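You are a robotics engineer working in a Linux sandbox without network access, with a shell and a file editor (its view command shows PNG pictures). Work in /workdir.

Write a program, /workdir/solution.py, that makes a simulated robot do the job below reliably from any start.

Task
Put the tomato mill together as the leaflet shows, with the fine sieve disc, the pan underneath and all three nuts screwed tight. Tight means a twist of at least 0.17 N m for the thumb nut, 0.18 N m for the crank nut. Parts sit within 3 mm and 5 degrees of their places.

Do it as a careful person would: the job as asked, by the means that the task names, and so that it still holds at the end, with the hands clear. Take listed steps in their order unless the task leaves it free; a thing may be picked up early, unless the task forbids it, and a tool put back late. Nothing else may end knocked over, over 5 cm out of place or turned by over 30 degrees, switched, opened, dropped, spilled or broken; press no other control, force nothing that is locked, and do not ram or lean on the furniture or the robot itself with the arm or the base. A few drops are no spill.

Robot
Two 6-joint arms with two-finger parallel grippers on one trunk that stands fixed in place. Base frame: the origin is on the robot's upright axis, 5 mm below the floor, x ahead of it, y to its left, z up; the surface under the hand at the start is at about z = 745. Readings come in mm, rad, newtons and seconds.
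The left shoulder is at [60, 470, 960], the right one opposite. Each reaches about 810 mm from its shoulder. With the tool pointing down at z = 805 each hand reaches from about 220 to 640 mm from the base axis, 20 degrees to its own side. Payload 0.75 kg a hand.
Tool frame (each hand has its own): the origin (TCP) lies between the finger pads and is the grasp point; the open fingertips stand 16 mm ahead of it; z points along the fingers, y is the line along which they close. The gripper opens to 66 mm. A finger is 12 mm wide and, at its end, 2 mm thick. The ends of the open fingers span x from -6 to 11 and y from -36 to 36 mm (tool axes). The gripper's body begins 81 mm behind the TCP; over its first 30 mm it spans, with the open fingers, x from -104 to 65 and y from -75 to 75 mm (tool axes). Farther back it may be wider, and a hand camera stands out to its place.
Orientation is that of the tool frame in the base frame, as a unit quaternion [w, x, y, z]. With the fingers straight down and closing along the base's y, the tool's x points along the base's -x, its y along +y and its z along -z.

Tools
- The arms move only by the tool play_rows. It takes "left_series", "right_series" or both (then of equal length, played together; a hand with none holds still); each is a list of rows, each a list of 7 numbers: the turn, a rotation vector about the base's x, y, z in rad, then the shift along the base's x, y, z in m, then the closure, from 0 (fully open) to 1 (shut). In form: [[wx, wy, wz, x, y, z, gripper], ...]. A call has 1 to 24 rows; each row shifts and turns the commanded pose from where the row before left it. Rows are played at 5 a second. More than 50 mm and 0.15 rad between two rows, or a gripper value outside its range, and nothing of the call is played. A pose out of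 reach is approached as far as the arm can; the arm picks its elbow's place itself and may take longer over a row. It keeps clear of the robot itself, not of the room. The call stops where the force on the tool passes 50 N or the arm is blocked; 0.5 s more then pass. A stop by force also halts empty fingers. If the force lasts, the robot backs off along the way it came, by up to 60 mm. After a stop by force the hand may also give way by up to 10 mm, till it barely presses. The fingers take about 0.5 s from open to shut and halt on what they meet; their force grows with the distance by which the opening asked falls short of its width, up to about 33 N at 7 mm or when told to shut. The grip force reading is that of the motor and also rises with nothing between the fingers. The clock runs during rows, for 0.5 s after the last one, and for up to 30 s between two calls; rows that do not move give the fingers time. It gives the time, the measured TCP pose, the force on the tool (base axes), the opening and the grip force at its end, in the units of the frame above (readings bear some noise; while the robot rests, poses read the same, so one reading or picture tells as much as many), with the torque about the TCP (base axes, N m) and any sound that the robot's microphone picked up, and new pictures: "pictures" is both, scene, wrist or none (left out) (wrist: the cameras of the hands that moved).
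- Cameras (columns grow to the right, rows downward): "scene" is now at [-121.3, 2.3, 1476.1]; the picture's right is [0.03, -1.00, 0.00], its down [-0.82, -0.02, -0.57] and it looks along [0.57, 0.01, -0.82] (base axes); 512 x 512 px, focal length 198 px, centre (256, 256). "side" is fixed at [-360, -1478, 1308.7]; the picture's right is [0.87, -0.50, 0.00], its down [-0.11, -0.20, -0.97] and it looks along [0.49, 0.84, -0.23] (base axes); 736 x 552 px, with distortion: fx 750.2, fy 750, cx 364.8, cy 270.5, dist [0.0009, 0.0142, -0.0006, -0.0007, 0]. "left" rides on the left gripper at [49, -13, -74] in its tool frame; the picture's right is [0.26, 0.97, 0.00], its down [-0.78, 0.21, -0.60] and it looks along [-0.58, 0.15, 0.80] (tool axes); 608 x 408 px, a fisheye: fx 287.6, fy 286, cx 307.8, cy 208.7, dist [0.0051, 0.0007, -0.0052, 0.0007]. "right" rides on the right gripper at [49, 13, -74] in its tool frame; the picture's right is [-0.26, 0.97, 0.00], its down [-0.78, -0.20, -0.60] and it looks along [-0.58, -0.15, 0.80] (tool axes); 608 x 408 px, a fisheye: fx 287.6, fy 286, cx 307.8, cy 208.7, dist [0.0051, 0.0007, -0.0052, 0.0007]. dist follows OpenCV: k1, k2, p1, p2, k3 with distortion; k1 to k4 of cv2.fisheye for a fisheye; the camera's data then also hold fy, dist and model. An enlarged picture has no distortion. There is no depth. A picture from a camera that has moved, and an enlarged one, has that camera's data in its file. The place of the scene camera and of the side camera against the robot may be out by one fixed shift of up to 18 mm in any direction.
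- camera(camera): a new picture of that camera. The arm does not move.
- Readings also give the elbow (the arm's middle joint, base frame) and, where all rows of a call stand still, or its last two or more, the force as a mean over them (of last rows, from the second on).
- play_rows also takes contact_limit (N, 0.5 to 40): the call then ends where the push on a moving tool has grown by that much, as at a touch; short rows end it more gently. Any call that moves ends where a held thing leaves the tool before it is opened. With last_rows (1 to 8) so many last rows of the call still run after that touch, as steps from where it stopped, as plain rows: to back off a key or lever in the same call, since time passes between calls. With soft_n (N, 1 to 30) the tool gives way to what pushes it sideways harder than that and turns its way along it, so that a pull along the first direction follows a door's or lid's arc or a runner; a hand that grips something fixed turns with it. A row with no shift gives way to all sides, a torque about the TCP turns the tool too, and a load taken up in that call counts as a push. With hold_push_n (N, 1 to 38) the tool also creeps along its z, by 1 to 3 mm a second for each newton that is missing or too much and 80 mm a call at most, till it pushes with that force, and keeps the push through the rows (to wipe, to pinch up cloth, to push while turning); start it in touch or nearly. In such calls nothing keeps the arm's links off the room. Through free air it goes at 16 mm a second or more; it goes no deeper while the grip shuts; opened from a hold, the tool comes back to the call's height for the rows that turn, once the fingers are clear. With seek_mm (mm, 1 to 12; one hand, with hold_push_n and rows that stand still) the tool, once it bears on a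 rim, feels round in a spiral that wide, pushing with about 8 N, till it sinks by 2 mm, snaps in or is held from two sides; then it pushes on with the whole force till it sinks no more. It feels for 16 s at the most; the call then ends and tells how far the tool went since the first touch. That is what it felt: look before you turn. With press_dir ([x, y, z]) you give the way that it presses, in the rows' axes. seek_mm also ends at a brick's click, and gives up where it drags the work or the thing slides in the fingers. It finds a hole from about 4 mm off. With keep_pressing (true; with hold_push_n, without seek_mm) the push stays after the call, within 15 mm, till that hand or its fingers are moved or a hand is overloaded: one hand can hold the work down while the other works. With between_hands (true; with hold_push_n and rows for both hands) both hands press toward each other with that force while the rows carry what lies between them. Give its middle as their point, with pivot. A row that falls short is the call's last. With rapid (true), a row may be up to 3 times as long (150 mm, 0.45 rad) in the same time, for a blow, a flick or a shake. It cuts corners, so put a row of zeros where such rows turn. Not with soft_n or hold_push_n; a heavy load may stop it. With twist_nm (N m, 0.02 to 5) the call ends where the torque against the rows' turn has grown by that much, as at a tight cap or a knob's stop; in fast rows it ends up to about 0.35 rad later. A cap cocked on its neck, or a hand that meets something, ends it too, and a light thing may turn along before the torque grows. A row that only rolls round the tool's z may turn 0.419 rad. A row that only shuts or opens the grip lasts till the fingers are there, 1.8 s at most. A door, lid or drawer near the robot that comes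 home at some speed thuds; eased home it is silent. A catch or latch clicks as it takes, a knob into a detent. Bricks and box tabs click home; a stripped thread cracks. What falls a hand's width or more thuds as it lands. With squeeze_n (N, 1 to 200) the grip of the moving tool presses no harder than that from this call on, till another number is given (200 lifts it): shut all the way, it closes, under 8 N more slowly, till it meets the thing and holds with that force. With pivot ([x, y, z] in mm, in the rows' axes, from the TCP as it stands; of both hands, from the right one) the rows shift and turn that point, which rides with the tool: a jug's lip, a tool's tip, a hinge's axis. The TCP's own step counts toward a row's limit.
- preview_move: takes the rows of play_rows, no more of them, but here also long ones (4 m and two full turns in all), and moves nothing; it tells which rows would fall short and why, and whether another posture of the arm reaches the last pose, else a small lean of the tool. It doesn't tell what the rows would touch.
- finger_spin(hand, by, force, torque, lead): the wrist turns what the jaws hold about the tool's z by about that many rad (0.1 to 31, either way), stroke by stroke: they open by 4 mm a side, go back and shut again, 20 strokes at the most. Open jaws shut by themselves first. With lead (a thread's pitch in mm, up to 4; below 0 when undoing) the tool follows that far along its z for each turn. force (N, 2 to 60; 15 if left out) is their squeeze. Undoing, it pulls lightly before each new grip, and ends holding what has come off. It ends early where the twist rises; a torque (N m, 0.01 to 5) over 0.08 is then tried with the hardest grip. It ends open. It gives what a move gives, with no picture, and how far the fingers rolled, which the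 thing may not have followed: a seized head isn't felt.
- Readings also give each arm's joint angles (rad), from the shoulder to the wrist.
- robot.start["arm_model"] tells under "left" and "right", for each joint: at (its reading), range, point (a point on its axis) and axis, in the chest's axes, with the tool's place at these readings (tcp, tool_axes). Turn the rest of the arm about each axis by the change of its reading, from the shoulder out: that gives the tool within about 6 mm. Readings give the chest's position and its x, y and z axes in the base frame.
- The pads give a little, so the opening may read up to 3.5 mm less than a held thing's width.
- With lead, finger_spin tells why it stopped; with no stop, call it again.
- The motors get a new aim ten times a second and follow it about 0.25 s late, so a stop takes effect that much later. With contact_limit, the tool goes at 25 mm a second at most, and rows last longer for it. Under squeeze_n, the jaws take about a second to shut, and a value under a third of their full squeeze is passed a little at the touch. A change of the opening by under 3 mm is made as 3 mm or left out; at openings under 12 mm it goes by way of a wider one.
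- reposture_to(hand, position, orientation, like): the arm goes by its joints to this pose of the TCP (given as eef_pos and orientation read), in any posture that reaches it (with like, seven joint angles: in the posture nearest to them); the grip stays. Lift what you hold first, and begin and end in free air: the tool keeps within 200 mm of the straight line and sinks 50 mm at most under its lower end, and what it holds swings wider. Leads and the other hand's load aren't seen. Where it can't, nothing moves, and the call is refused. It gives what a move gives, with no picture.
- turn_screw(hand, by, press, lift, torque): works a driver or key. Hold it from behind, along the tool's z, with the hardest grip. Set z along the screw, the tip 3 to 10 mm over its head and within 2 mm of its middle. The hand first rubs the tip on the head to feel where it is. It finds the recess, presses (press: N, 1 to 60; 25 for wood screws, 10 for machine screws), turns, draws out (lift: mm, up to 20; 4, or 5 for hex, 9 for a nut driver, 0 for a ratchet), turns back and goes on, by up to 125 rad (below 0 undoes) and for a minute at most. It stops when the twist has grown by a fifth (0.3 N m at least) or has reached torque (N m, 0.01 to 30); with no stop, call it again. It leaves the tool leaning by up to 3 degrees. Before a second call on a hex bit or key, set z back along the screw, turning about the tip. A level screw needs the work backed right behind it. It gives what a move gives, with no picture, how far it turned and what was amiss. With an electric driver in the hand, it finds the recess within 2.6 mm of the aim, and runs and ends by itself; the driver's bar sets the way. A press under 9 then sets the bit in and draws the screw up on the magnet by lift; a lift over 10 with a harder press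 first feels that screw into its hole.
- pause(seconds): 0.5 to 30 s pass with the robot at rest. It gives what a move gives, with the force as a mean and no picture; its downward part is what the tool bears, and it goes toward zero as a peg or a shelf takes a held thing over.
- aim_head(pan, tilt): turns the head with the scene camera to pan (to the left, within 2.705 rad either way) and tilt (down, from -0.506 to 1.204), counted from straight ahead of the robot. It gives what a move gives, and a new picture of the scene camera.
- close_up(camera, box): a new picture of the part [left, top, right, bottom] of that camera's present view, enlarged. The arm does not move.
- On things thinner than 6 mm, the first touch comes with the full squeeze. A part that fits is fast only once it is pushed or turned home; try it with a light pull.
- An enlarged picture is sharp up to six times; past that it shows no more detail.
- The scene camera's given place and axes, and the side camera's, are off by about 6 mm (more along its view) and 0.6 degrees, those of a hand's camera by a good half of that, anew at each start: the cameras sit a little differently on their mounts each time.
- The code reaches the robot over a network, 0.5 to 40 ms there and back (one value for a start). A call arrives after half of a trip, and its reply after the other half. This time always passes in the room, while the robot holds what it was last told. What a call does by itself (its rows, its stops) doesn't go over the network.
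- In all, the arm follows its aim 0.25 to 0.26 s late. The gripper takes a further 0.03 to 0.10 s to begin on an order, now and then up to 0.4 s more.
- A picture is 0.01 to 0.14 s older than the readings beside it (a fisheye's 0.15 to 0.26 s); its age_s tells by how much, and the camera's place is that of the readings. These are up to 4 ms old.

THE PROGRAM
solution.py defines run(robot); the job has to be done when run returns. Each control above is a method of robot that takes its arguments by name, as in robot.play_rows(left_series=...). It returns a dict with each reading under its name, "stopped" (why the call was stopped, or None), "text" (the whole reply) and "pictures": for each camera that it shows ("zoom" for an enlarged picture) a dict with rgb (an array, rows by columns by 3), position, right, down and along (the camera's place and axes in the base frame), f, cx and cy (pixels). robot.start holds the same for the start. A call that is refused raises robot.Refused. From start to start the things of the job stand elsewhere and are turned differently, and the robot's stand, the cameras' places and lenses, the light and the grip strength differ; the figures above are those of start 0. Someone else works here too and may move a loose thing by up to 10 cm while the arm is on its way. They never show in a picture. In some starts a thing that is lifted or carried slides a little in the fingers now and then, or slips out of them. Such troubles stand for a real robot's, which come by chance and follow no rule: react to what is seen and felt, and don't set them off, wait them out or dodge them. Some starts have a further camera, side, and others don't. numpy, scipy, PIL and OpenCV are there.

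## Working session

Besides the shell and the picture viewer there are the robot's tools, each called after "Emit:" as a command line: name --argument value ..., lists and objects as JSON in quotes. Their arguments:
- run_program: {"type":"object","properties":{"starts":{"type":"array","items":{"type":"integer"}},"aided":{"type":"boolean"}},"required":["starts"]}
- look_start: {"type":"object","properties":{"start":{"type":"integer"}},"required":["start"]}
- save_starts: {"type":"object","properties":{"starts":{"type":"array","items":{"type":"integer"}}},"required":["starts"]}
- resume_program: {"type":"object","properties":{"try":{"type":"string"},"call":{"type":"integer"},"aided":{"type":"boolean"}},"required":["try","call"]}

Start 0 reads:
time_s: 0.0
left_eef_pos: [284.1, 50.9, 1044.7]
left_orientation: [-0.003, 0.003, 1.0, 0.007]
left_ft_force: [-0.2, 0.7, -0.7]
left_wrist_torque: [-0.01, 0.04, -0.01]
left_finger_gap: 66.1
left_gripper_force: 0.0
left_joint angles: [1.08, 0.438, 0.0, 1.007, 0.0, 1.714, 1.075]
left_elbow: [144.9, 310.0, 1207.0]
right_eef_pos: [311.1, -166.8, 1084.1]
right_orientation: [-0.005, -0.002, 1.0, -0.006]
right_ft_force: [0.2, -0.2, 0.0]
right_wrist_torque: [0.0, -0.04, -0.03]
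right_finger_gap: 66.1
right_gripper_force: 0.1
right_joint angles: [0.88, 0.134, 0.0, 1.323, 0.0, 1.703, 0.874]
right_elbow: [122.8, -394.0, 1249.1]
chest position: [0.2, -0.1, 960.0]
chest axes: [[1.0, -0.0001, 0.0], [0.0001, 1.0, 0.0], [0.0, 0.0, 1.0]]
head pan, tilt: [0.026, 0.96]
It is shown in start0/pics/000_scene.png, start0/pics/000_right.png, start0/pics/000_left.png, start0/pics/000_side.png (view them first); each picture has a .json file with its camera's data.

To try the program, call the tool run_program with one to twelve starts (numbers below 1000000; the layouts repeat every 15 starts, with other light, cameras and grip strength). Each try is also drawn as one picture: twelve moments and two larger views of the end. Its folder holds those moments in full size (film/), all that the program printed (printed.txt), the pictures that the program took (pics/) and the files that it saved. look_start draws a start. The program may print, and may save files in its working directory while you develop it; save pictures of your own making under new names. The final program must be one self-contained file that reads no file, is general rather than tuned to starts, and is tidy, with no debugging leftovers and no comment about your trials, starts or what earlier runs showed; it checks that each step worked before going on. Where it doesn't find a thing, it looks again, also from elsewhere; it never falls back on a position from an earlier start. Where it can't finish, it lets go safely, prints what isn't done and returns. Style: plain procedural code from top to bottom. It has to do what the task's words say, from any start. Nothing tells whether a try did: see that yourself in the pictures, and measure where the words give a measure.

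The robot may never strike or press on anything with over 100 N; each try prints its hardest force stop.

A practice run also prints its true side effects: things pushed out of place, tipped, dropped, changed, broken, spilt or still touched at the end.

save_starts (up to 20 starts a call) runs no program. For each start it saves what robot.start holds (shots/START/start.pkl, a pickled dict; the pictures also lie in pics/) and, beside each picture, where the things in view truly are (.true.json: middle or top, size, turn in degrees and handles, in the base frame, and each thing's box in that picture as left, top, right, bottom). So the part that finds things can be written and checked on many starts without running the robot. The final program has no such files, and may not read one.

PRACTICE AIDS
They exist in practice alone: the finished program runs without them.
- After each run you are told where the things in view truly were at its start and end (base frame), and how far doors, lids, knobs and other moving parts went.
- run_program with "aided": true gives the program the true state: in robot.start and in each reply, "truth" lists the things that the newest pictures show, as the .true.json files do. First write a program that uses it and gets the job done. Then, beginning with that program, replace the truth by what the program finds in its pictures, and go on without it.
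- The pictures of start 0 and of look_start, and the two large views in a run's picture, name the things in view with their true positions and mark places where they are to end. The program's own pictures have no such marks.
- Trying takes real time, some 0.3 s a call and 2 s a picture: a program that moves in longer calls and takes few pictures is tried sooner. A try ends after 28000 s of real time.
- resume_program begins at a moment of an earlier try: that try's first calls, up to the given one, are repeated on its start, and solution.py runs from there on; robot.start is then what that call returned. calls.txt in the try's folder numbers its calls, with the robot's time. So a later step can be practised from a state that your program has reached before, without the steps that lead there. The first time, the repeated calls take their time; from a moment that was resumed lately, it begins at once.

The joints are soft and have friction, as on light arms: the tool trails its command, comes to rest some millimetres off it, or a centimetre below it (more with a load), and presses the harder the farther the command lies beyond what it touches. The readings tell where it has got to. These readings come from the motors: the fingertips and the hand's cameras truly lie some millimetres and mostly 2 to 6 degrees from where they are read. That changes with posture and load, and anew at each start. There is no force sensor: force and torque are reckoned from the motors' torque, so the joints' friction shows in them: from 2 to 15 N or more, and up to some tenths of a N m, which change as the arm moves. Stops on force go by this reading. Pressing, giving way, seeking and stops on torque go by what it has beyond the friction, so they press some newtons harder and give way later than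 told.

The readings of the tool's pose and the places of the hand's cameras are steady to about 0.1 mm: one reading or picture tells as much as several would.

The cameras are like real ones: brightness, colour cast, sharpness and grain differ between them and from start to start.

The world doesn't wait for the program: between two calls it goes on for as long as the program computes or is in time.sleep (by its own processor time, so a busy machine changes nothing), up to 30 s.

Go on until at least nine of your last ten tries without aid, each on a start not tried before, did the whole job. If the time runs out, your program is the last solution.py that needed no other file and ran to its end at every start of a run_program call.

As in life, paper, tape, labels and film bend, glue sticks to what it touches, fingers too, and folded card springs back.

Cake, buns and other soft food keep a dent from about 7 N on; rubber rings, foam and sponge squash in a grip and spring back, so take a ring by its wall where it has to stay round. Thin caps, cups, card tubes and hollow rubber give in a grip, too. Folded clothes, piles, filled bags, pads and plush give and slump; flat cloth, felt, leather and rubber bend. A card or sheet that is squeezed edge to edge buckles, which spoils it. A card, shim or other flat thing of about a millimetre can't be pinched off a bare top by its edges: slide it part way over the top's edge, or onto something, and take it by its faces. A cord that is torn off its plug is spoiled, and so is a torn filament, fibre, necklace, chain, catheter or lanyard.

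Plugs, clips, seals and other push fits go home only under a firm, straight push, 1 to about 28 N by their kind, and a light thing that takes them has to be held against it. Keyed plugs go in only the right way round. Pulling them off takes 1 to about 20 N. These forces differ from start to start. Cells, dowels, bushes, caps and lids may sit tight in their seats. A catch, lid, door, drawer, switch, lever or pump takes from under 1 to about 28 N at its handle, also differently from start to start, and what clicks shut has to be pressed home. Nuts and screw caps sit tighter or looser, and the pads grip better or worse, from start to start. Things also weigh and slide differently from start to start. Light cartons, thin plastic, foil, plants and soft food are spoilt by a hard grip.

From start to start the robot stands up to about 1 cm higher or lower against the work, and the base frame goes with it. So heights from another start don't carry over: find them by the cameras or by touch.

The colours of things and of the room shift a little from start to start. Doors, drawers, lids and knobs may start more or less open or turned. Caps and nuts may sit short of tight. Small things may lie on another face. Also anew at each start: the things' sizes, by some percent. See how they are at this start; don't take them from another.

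```bash
cd /workdir; ls -laR . | head -50; cat start0/pics/*.json; nproc; free -g; python3 --version
```

```text
.:
total 16
drwxr-xr-x  4 agent agent 4096 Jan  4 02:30 .
drwxr-xr-x 22 root  root  4096 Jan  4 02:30 ..
drwxr-xr-x  2 agent agent 4096 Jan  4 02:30 pics
drwxr-xr-x  3 agent agent 4096 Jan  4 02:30 start0

./pics:
total 8
drwxr-xr-x 2 agent agent 4096 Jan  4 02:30 .
drwxr-xr-x 4 agent agent 4096 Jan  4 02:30 ..

./start0:
total 12
drwxr-xr-x 3 agent agent 4096 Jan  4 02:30 .
drwxr-xr-x 4 agent agent 4096 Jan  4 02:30 ..
drwxr-xr-x 2 agent agent 4096 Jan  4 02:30 pics

./start0/pics:
total 1504
drwxr-xr-x 2 agent agent   4096 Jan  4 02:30 .
drwxr-xr-x 3 agent agent   4096 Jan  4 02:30 ..
-rw-r--r-- 1 agent agent    271 Jan  1  1970 000_left.json
-rw-r--r-- 1 agent agent 303250 Jan  1  1970 000_left.png
-rw-r--r-- 1 agent agent    275 Jan  1  1970 000_right.json
-rw-r--r-- 1 agent agent 351253 Jan  1  1970 000_right.png
-rw-r--r-- 1 agent agent    194 Jan  1  1970 000_scene.json
-rw-r--r-- 1 agent agent 321271 Jan  1  1970 000_scene.png
-rw-r--r-- 1 agent agent    277 Jan  1  1970 000_side.json
-rw-r--r-- 1 agent agent 531485 Jan  1  1970 000_side.png
{"position": [235.4, 36.6, 1117.2], "right": [-0.2517, 0.9676, 0.0154], "down": [0.7812, 0.1938, 0.5935], "along": [0.5713, 0.1614, -0.8047], "f": 287.6, "cx": 307.8, "cy": 208.7, "fy": 286.0, "dist": [0.0051, 0.0007, -0.0052, 0.0007], "model": "fisheye", "age_s": 0.222}{"position": [264.5, -153.8, 1158.1], "right": [0.2516, 0.9677, -0.0158], "down": [0.7826, -0.1939, 0.5914], "along": [0.5692, -0.1611, -0.8061], "f": 287.6, "cx": 307.8, "cy": 208.7, "fy": 286.0, "dist": [0.0051, 0.0007, -0.0052, 0.0007], "model": "fisheye", "age_s": 0.183}{"position": [-121.3, 2.3, 1476.1], "right": [0.0258, -0.9997, 0.0], "down":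 [-0.8187, -0.0211, -0.5739], "along": [0.5737, 0.0148, -0.819], "f": 198.1, "cx": 256.0, "cy": 256.0, "age_s": 0.122}{"position": [-360.0, -1478.0, 1308.7], "right": [0.8667, -0.4988, 0.0], "down": [-0.1132, -0.1967, -0.9739], "along": [0.4858, 0.8441, -0.227], "f": 750.2, "cx": 364.8, "cy": 270.5, "fy": 750.0, "dist": [0.0009, 0.0142, -0.0006, -0.0007, 0], "model": "radial", "age_s": 0.128}2
               total        used        free      shared  buff/cache   available
Mem:               3           0           3           0           0           3
Swap:              0           0           0
Python 3.13.15
```

View /workdir/start0/pics/000_scene.png

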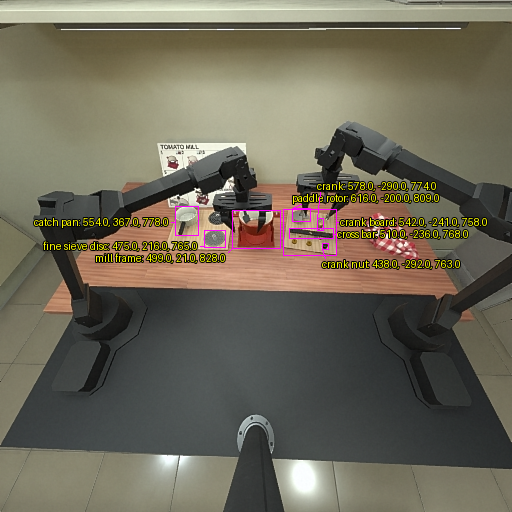

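View /workdir/start0/pics/000_right.png

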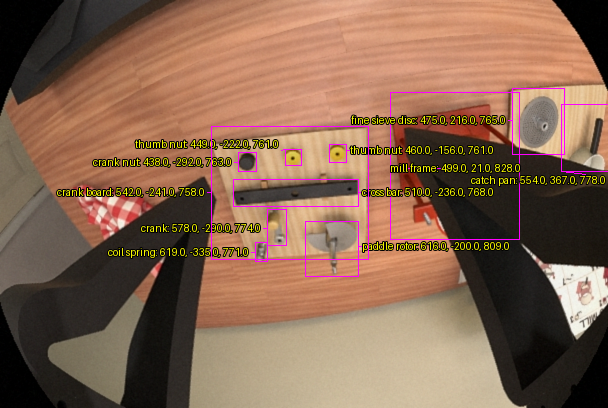

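View /workdir/start0/pics/000_left.png

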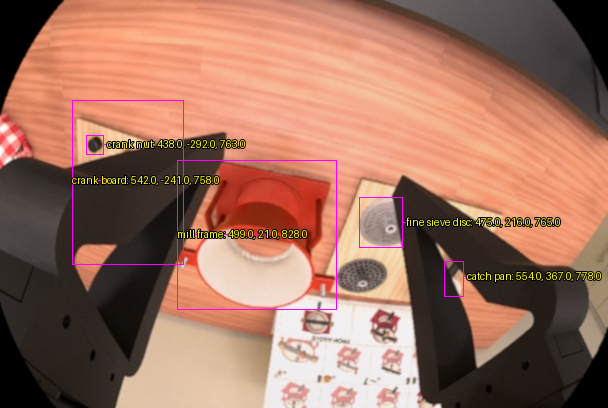

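View /workdir/start0/pics/000_side.png

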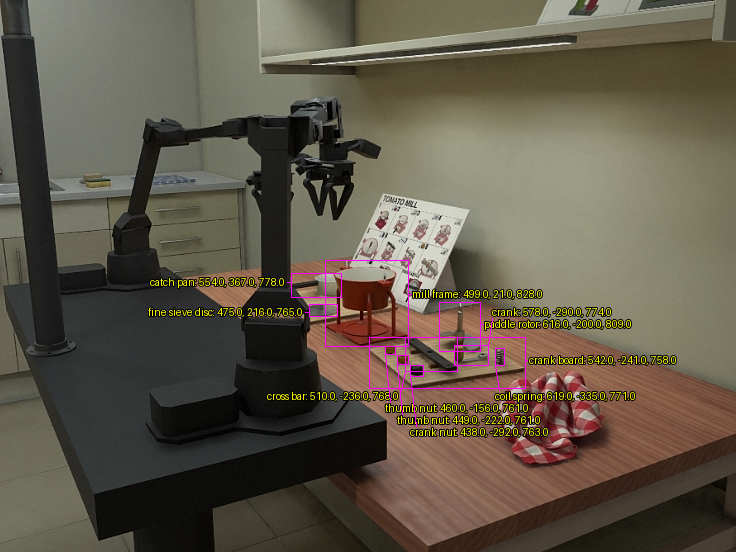

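Emit:
save_starts --starts '[0,1,2,3,4,5,6,7,8,9,10,11,12,13,14,15,16,17,18,19]'

```text
shots/0: start.pkl, pics/000_scene.true.json, pics/000_right.true.json, pics/000_left.true.json, pics/000_side.true.json
shots/1: start.pkl, pics/000_scene.true.json, pics/000_right.true.json, pics/000_left.true.json, pics/000_side.true.json
shots/2: start.pkl, pics/000_scene.true.json, pics/000_right.true.json, pics/000_left.true.json, pics/000_side.true.json
shots/3: start.pkl, pics/000_scene.true.json, pics/000_right.true.json, pics/000_left.true.json, pics/000_side.true.json
shots/4: start.pkl, pics/000_scene.true.json, pics/000_right.true.json, pics/000_left.true.json, pics/000_side.true.json
shots/5: start.pkl, pics/000_scene.true.json, pics/000_right.true.json, pics/000_left.true.json, pics/000_side.true.json
shots/6: start.pkl, pics/000_scene.true.json, pics/000_right.true.json, pics/000_left.true.json, pics/000_side.true.json
shots/7: start.pkl, pics/000_scene.true.json, pics/000_right.true.json, pics/000_left.true.json, pics/000_side.true.json
shots/8: start.pkl, pics/000_scene.true.json, pics/000_right.true.json, pics/000_left.true.json, pics/000_side.true.json
shots/9: start.pkl, pics/000_scene.true.json, pics/000_right.true.json, pics/000_left.true.json, pics/000_side.true.json
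shots/10: start.pkl, pics/000_scene.true.json, pics/000_right.true.json, pics/000_left.true.json, pics/000_side.true.json
shots/11: start.pkl, pics/000_scene.true.json, pics/000_right.true.json, pics/000_left.true.json, pics/000_side.true.json
shots/12: start.pkl, pics/000_scene.true.json, pics/000_right.true.json, pics/000_left.true.json, pics/000_side.true.json
shots/13: start.pkl, pics/000_scene.true.json, pics/000_right.true.json, pics/000_left.true.json, pics/000_side.true.json
shots/14: start.pkl, pics/000_scene.true.json, pics/000_right.true.json, pics/000_left.true.json, pics/000_side.true.json
shots/15: start.pkl, pics/000_scene.true.json, pics/000_right.true.json, pics/000_left.true.json, pics/000_side.true.json
shots/16: start.pkl, pics/000_scene.true.json, pics/000_right.true.json, pics/000_left.true.json, pics/000_side.true.json
shots/17: start.pkl, pics/000_scene.true.json, pics/000_right.true.json, pics/000_left.true.json, pics/000_side.true.json
shots/18: start.pkl, pics/000_scene.true.json, pics/000_right.true.json, pics/000_left.true.json, pics/000_side.true.json
shots/19: start.pkl, pics/000_scene.true.json, pics/000_right.true.json, pics/000_left.true.json, pics/000_side.true.json
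```

Emit:
look_start --start 1

```text
time_s: 0.0
left_eef_pos: [278.4, 76.4, 1078.9]
left_orientation: [-0.004, 0.002, 1.0, 0.007]
left_ft_force: [-0.6, 0.5, 0.0]
left_wrist_torque: [0.0, -0.01, -0.01]
left_finger_gap: 65.9
left_gripper_force: 0.2
left_joint angles: [1.065, 0.351, 0.0, 1.026, 0.002, 1.78, 1.059]
left_elbow: [137.0, 330.8, 1221.2]
right_eef_pos: [311.9, -166.3, 1105.5]
right_orientation: [-0.004, -0.002, 1.0, -0.005]
right_ft_force: [-0.5, -0.4, -0.5]
right_wrist_torque: [0.0, 0.01, 0.01]
right_finger_gap: 65.9
right_gripper_force: 0.2
right_joint angles: [0.878, 0.148, 0.0, 1.232, 0.002, 1.777, 0.874]
right_elbow: [126.0, -390.9, 1248.1]
chest position: [-0.0, 0.2, 960.0]
chest axes: [[1.0, 0.0, 0.0], [0.0, 1.0, 0.0], [0.0, 0.0, 1.0]]
head pan, tilt: [0.059, 0.756]
pictures: runs/002_start1/pics/000_scene.png, runs/002_start1/pics/000_right.png, runs/002_start1/pics/000_left.png, runs/002_start1/pics/000_side.png
```

```bash
cd /workdir; ls shots/0 shots/0/pics; cat shots/0/pics/000_side.true.json; echo; python3 -c "
import pickle
d=pickle.load(open('shots/0/start.pkl','rb'))
for k,v in d.items():
    if k!='pictures': print(k,':',v)
for k,v in d['pictures'].items():
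    print(k,{a:(b if a!='rgb' else b.shape) for a,b in v.items()})
"; pip list 2>/dev/null
```

```text
shots/0:
pics
start.pkl

shots/0/pics:
000_left.json
000_left.png
000_left.true.json
000_right.json
000_right.png
000_right.true.json
000_scene.json
000_scene.png
000_scene.true.json
000_side.json
000_side.png
000_side.true.json
{"time_s": 0.0, "things": [{"name": "mill frame", "centre": [499.0, 21.0, 828.0], "size": [201.0, 152.0, 165.0], "yaw": -89.0, "tilt": 0, "foot_top_z": [745.0, 910.0], "box": [325, 260, 408, 346]}, {"name": "catch pan", "centre": [554.0, 367.0, 778.0], "size": [104.0, 179.0, 44.0], "yaw": -89.0, "tilt": 0, "foot_top_z": [756.0, 800.0], "box": [291, 273, 341, 297]}, {"name": "fine sieve disc", "centre": [475.0, 216.0, 765.0], "size": [102.0, 102.0, 18.0], "yaw": -89.0, "tilt": 0, "foot_top_z": [756.0, 774.0], "box": [309, 304, 337, 316]}, {"name": "paddle rotor", "centre": [616.0, -200.0, 809.0], "size": [93.0, 92.0, 100.0], "yaw": -99.0, "tilt": 0, "foot_top_z": [759.0, 859.0], "box": [439, 302, 480, 351]}, {"name": "coil spring", "centre": [619.0, -335.0, 771.0], "size": [18.0, 18.0, 33.0], "yaw": -99.0, "tilt": 0, "foot_top_z": [755.0, 788.0], "box": [495, 348, 504, 365]}, {"name": "cross bar", "centre": [510.0, -236.0, 768.0], "size": [201.0, 25.0, 8.0], "yaw": -99.0, "tilt": 0, "foot_top_z": [764.0, 772.0], "box": [405, 337, 457, 371]}, {"name": "crank", "centre": [578.0, -290.0, 774.0], "size": [21.0, 79.0, 38.0], "yaw": -99.0, "tilt": 0, "foot_top_z": [755.0, 793.0], "box": [454, 345, 488, 365]}, {"name": "thumb nut", "centre": [460.0, -156.0, 761.0], "size": [24.0, 24.0, 13.0], "yaw": -99.0, "tilt": 0, "foot_top_z": [755.0, 768.0], "box": [385, 346, 395, 354]}, {"name": "thumb nut", "centre": [449.0, -222.0, 761.0], "size": [24.0, 24.0,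 13.0], "yaw": -99.0, "tilt": 0, "foot_top_z": [755.0, 768.0], "box": [397, 355, 408, 364]}, {"name": "crank nut", "centre": [438.0, -292.0, 763.0], "size": [25.0, 25.0, 16.0], "yaw": -99.0, "tilt": 0, "foot_top_z": [755.0, 771.0], "box": [410, 365, 423, 376]}, {"name": "crank board", "centre": [542.0, -241.0, 758.0], "size": [237.0, 256.0, 27.0], "yaw": -99.0, "tilt": 0, "foot_top_z": [745.0, 772.0], "box": [369, 337, 525, 388]}]}
stopped : None
text : time_s: 0.0
left_eef_pos: [284.1, 50.9, 1044.7]
left_orientation: [-0.003, 0.003, 1.0, 0.007]
left_ft_force: [-0.2, 0.7, -0.7]
left_wrist_torque: [-0.01, 0.04, -0.01]
left_finger_gap: 66.1
left_gripper_force: 0.0
left_joint angles: [1.08, 0.438, 0.0, 1.007, 0.0, 1.714, 1.075]
left_elbow: [144.9, 310.0, 1207.0]
right_eef_pos: [311.1, -166.8, 1084.1]
right_orientation: [-0.005, -0.002, 1.0, -0.006]
right_ft_force: [0.2, -0.2, 0.0]
right_wrist_torque: [0.0, -0.04, -0.03]
right_finger_gap: 66.1
right_gripper_force: 0.1
right_joint angles: [0.88, 0.134, 0.0, 1.323, 0.0, 1.703, 0.874]
right_elbow: [122.8, -394.0, 1249.1]
chest position: [0.2, -0.1, 960.0]
chest axes: [[1.0, -0.0001, 0.0], [0.0001, 1.0, 0.0], [0.0, 0.0, 1.0]]
head pan, tilt: [0.026, 0.96]
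time_s : 0.0
left_eef_pos : [284.1, 50.9, 1044.7]
left_orientation : [-0.003, 0.003, 1.0, 0.007]
left_ft_force : [-0.2, 0.7, -0.7]
left_wrist_torque : [-0.01, 0.04, -0.01]
left_finger_gap : 66.1
left_gripper_force : 0.0
left_joint angles : [1.08, 0.438, 0.0, 1.007, 0.0, 1.714, 1.075]
left_elbow : [144.9, 310.0, 1207.0]
right_eef_pos : [311.1, -166.8, 1084.1]
right_orientation : [-0.005, -0.002, 1.0, -0.006]
right_ft_force : [0.2, -0.2, 0.0]
right_wrist_torque : [0.0, -0.04, -0.03]
right_finger_gap : 66.1
right_gripper_force : 0.1
right_joint angles : [0.88, 0.134, 0.0, 1.323, 0.0, 1.703, 0.874]
right_elbow : [122.8, -394.0, 1249.1]
chest position : [0.2, -0.1, 960.0]
chest axes : [[1.0, -0.0001, 0.0], [0.0001, 1.0, 0.0], [0.0, 0.0, 1.0]]
head pan, tilt : [0.026, 0.96]
arm_model : {'left': {'at': [1.08001, 0.43738, 0.0, 1.00723, 0.0007, 1.71374, 1.07425], 'range': [[-3.05433, 3.05433], [-1.81514, 1.22173], [0.0, 0.0], [0.03491, 3.10669], [-3.05433, 3.05433], [-1.8326, 2.19911], [-3.05433, 3.05433]], 'point': [[60.0, 470.0, -48.1], [60.0, 470.0, 0.0], [60.0, 470.0, 0.0], [145.3, 310.4, 246.6], [238.8, 135.4, 271.7], [285.6, 47.9, 284.3], [284.7, 49.4, 179.6]], 'axis': [[0.0, 0.0, -1.0], [0.8819, 0.4714, 0.0], [0.0, 0.0, 0.0], [0.8819, 0.4714, 0.0], [-0.4676, 0.8749, -0.1259], [0.882, 0.4713, -0.0006], [0.0085, -0.0145, 0.9999]], 'slides': [False, False, False, False, False, False, False], 'tcp': [284.0, 50.8, 84.6], 'tool_axes': [[-1.0, 0.0049, 0.0078], [0.005, 0.9999, 0.0145], [-0.0077, 0.0145, -0.9999]]}, 'right': {'at': [0.87895, 0.13369, 0.0, 1.32226, 0.00017, 1.70274, 0.87406], 'range': [[-3.05433, 3.05433], [-1.81514, 1.22173], [0.0, 0.0], [0.03491, 3.10669], [-3.05433, 3.05433], [-1.8326, 2.19911], [-3.05433, 3.05433]], 'point': [[60.0, -470.0, -48.0], [60.0, -470.0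, 0.0], [60.0, -470.0, 0.0], [123.2, -393.8, 289.4], [249.9, -240.8, 312.3], [313.3, -164.3, 323.8], [312.2, -165.6, 219.0]], 'axis': [[0.0, 0.0, 1.0], [-0.77, 0.638, 0.0], [0.0, 0.0, 0.0], [-0.77, 0.638, 0.0], [0.6338, 0.765, 0.1146], [-0.77, 0.638, 0.0003], [-0.0111, -0.013, -0.9999]], 'slides': [False, False, False, False, False, False, False], 'tcp': [311.2, -166.9, 124.0], 'tool_axes': [[-0.9999, -0.004, 0.0104], [-0.0041, 0.9999, -0.013], [-0.0103, -0.013, -0.9999]]}}
scene {'position': array([-121.3,    2.3, 1476.1]), 'right': array([ 0.0258, -0.9997,  0.    ]), 'down': array([-0.8187, -0.0211, -0.5739]), 'along': array([ 0.5737,  0.0148, -0.819 ]), 'f': 198.1, 'cx': 256.0, 'cy': 256.0, 'age_s': 0.122, 'rgb': (512, 512, 3)}
right {'position': array([ 264.5, -153.8, 1158.1]), 'right': array([ 0.2516,  0.9677, -0.0158]), 'down': array([ 0.7826, -0.1939,  0.5914]), 'along': array([ 0.5692, -0.1611, -0.8061]), 'f': 287.6, 'cx': 307.8, 'cy': 208.7, 'fy': 286.0, 'dist': array([ 0.0051,  0.0007, -0.0052,  0.0007]), 'model': 'fisheye', 'age_s': 0.183, 'rgb': (408, 608, 3)}
left {'position': array([ 235.4,   36.6, 1117.2]), 'right': array([-0.2517,  0.9676,  0.0154]), 'down': array([0.7812, 0.1938, 0.5935]), 'along': array([ 0.5713,  0.1614, -0.8047]), 'f': 287.6, 'cx': 307.8, 'cy': 208.7, 'fy': 286.0, 'dist': array([ 0.0051,  0.0007, -0.0052,  0.0007]), 'model': 'fisheye', 'age_s': 0.222, 'rgb': (408, 608, 3)}
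side {'position': array([ -360. , -1478. ,  1308.7]), 'right': array([ 0.8667, -0.4988,  0.    ]), 'down': array([-0.1132, -0.1967, -0.9739]), 'along': array([ 0.4858,  0.8441, -0.227 ]), 'f': 750.2, 'cx': 364.8, 'cy': 270.5, 'fy': 750.0, 'dist': array([ 0.0009,  0.0142, -0.0006, -0.0007,  0.    ]), 'model': 'radial', 'age_s': 0.128, 'rgb': (552, 736, 3)}
```

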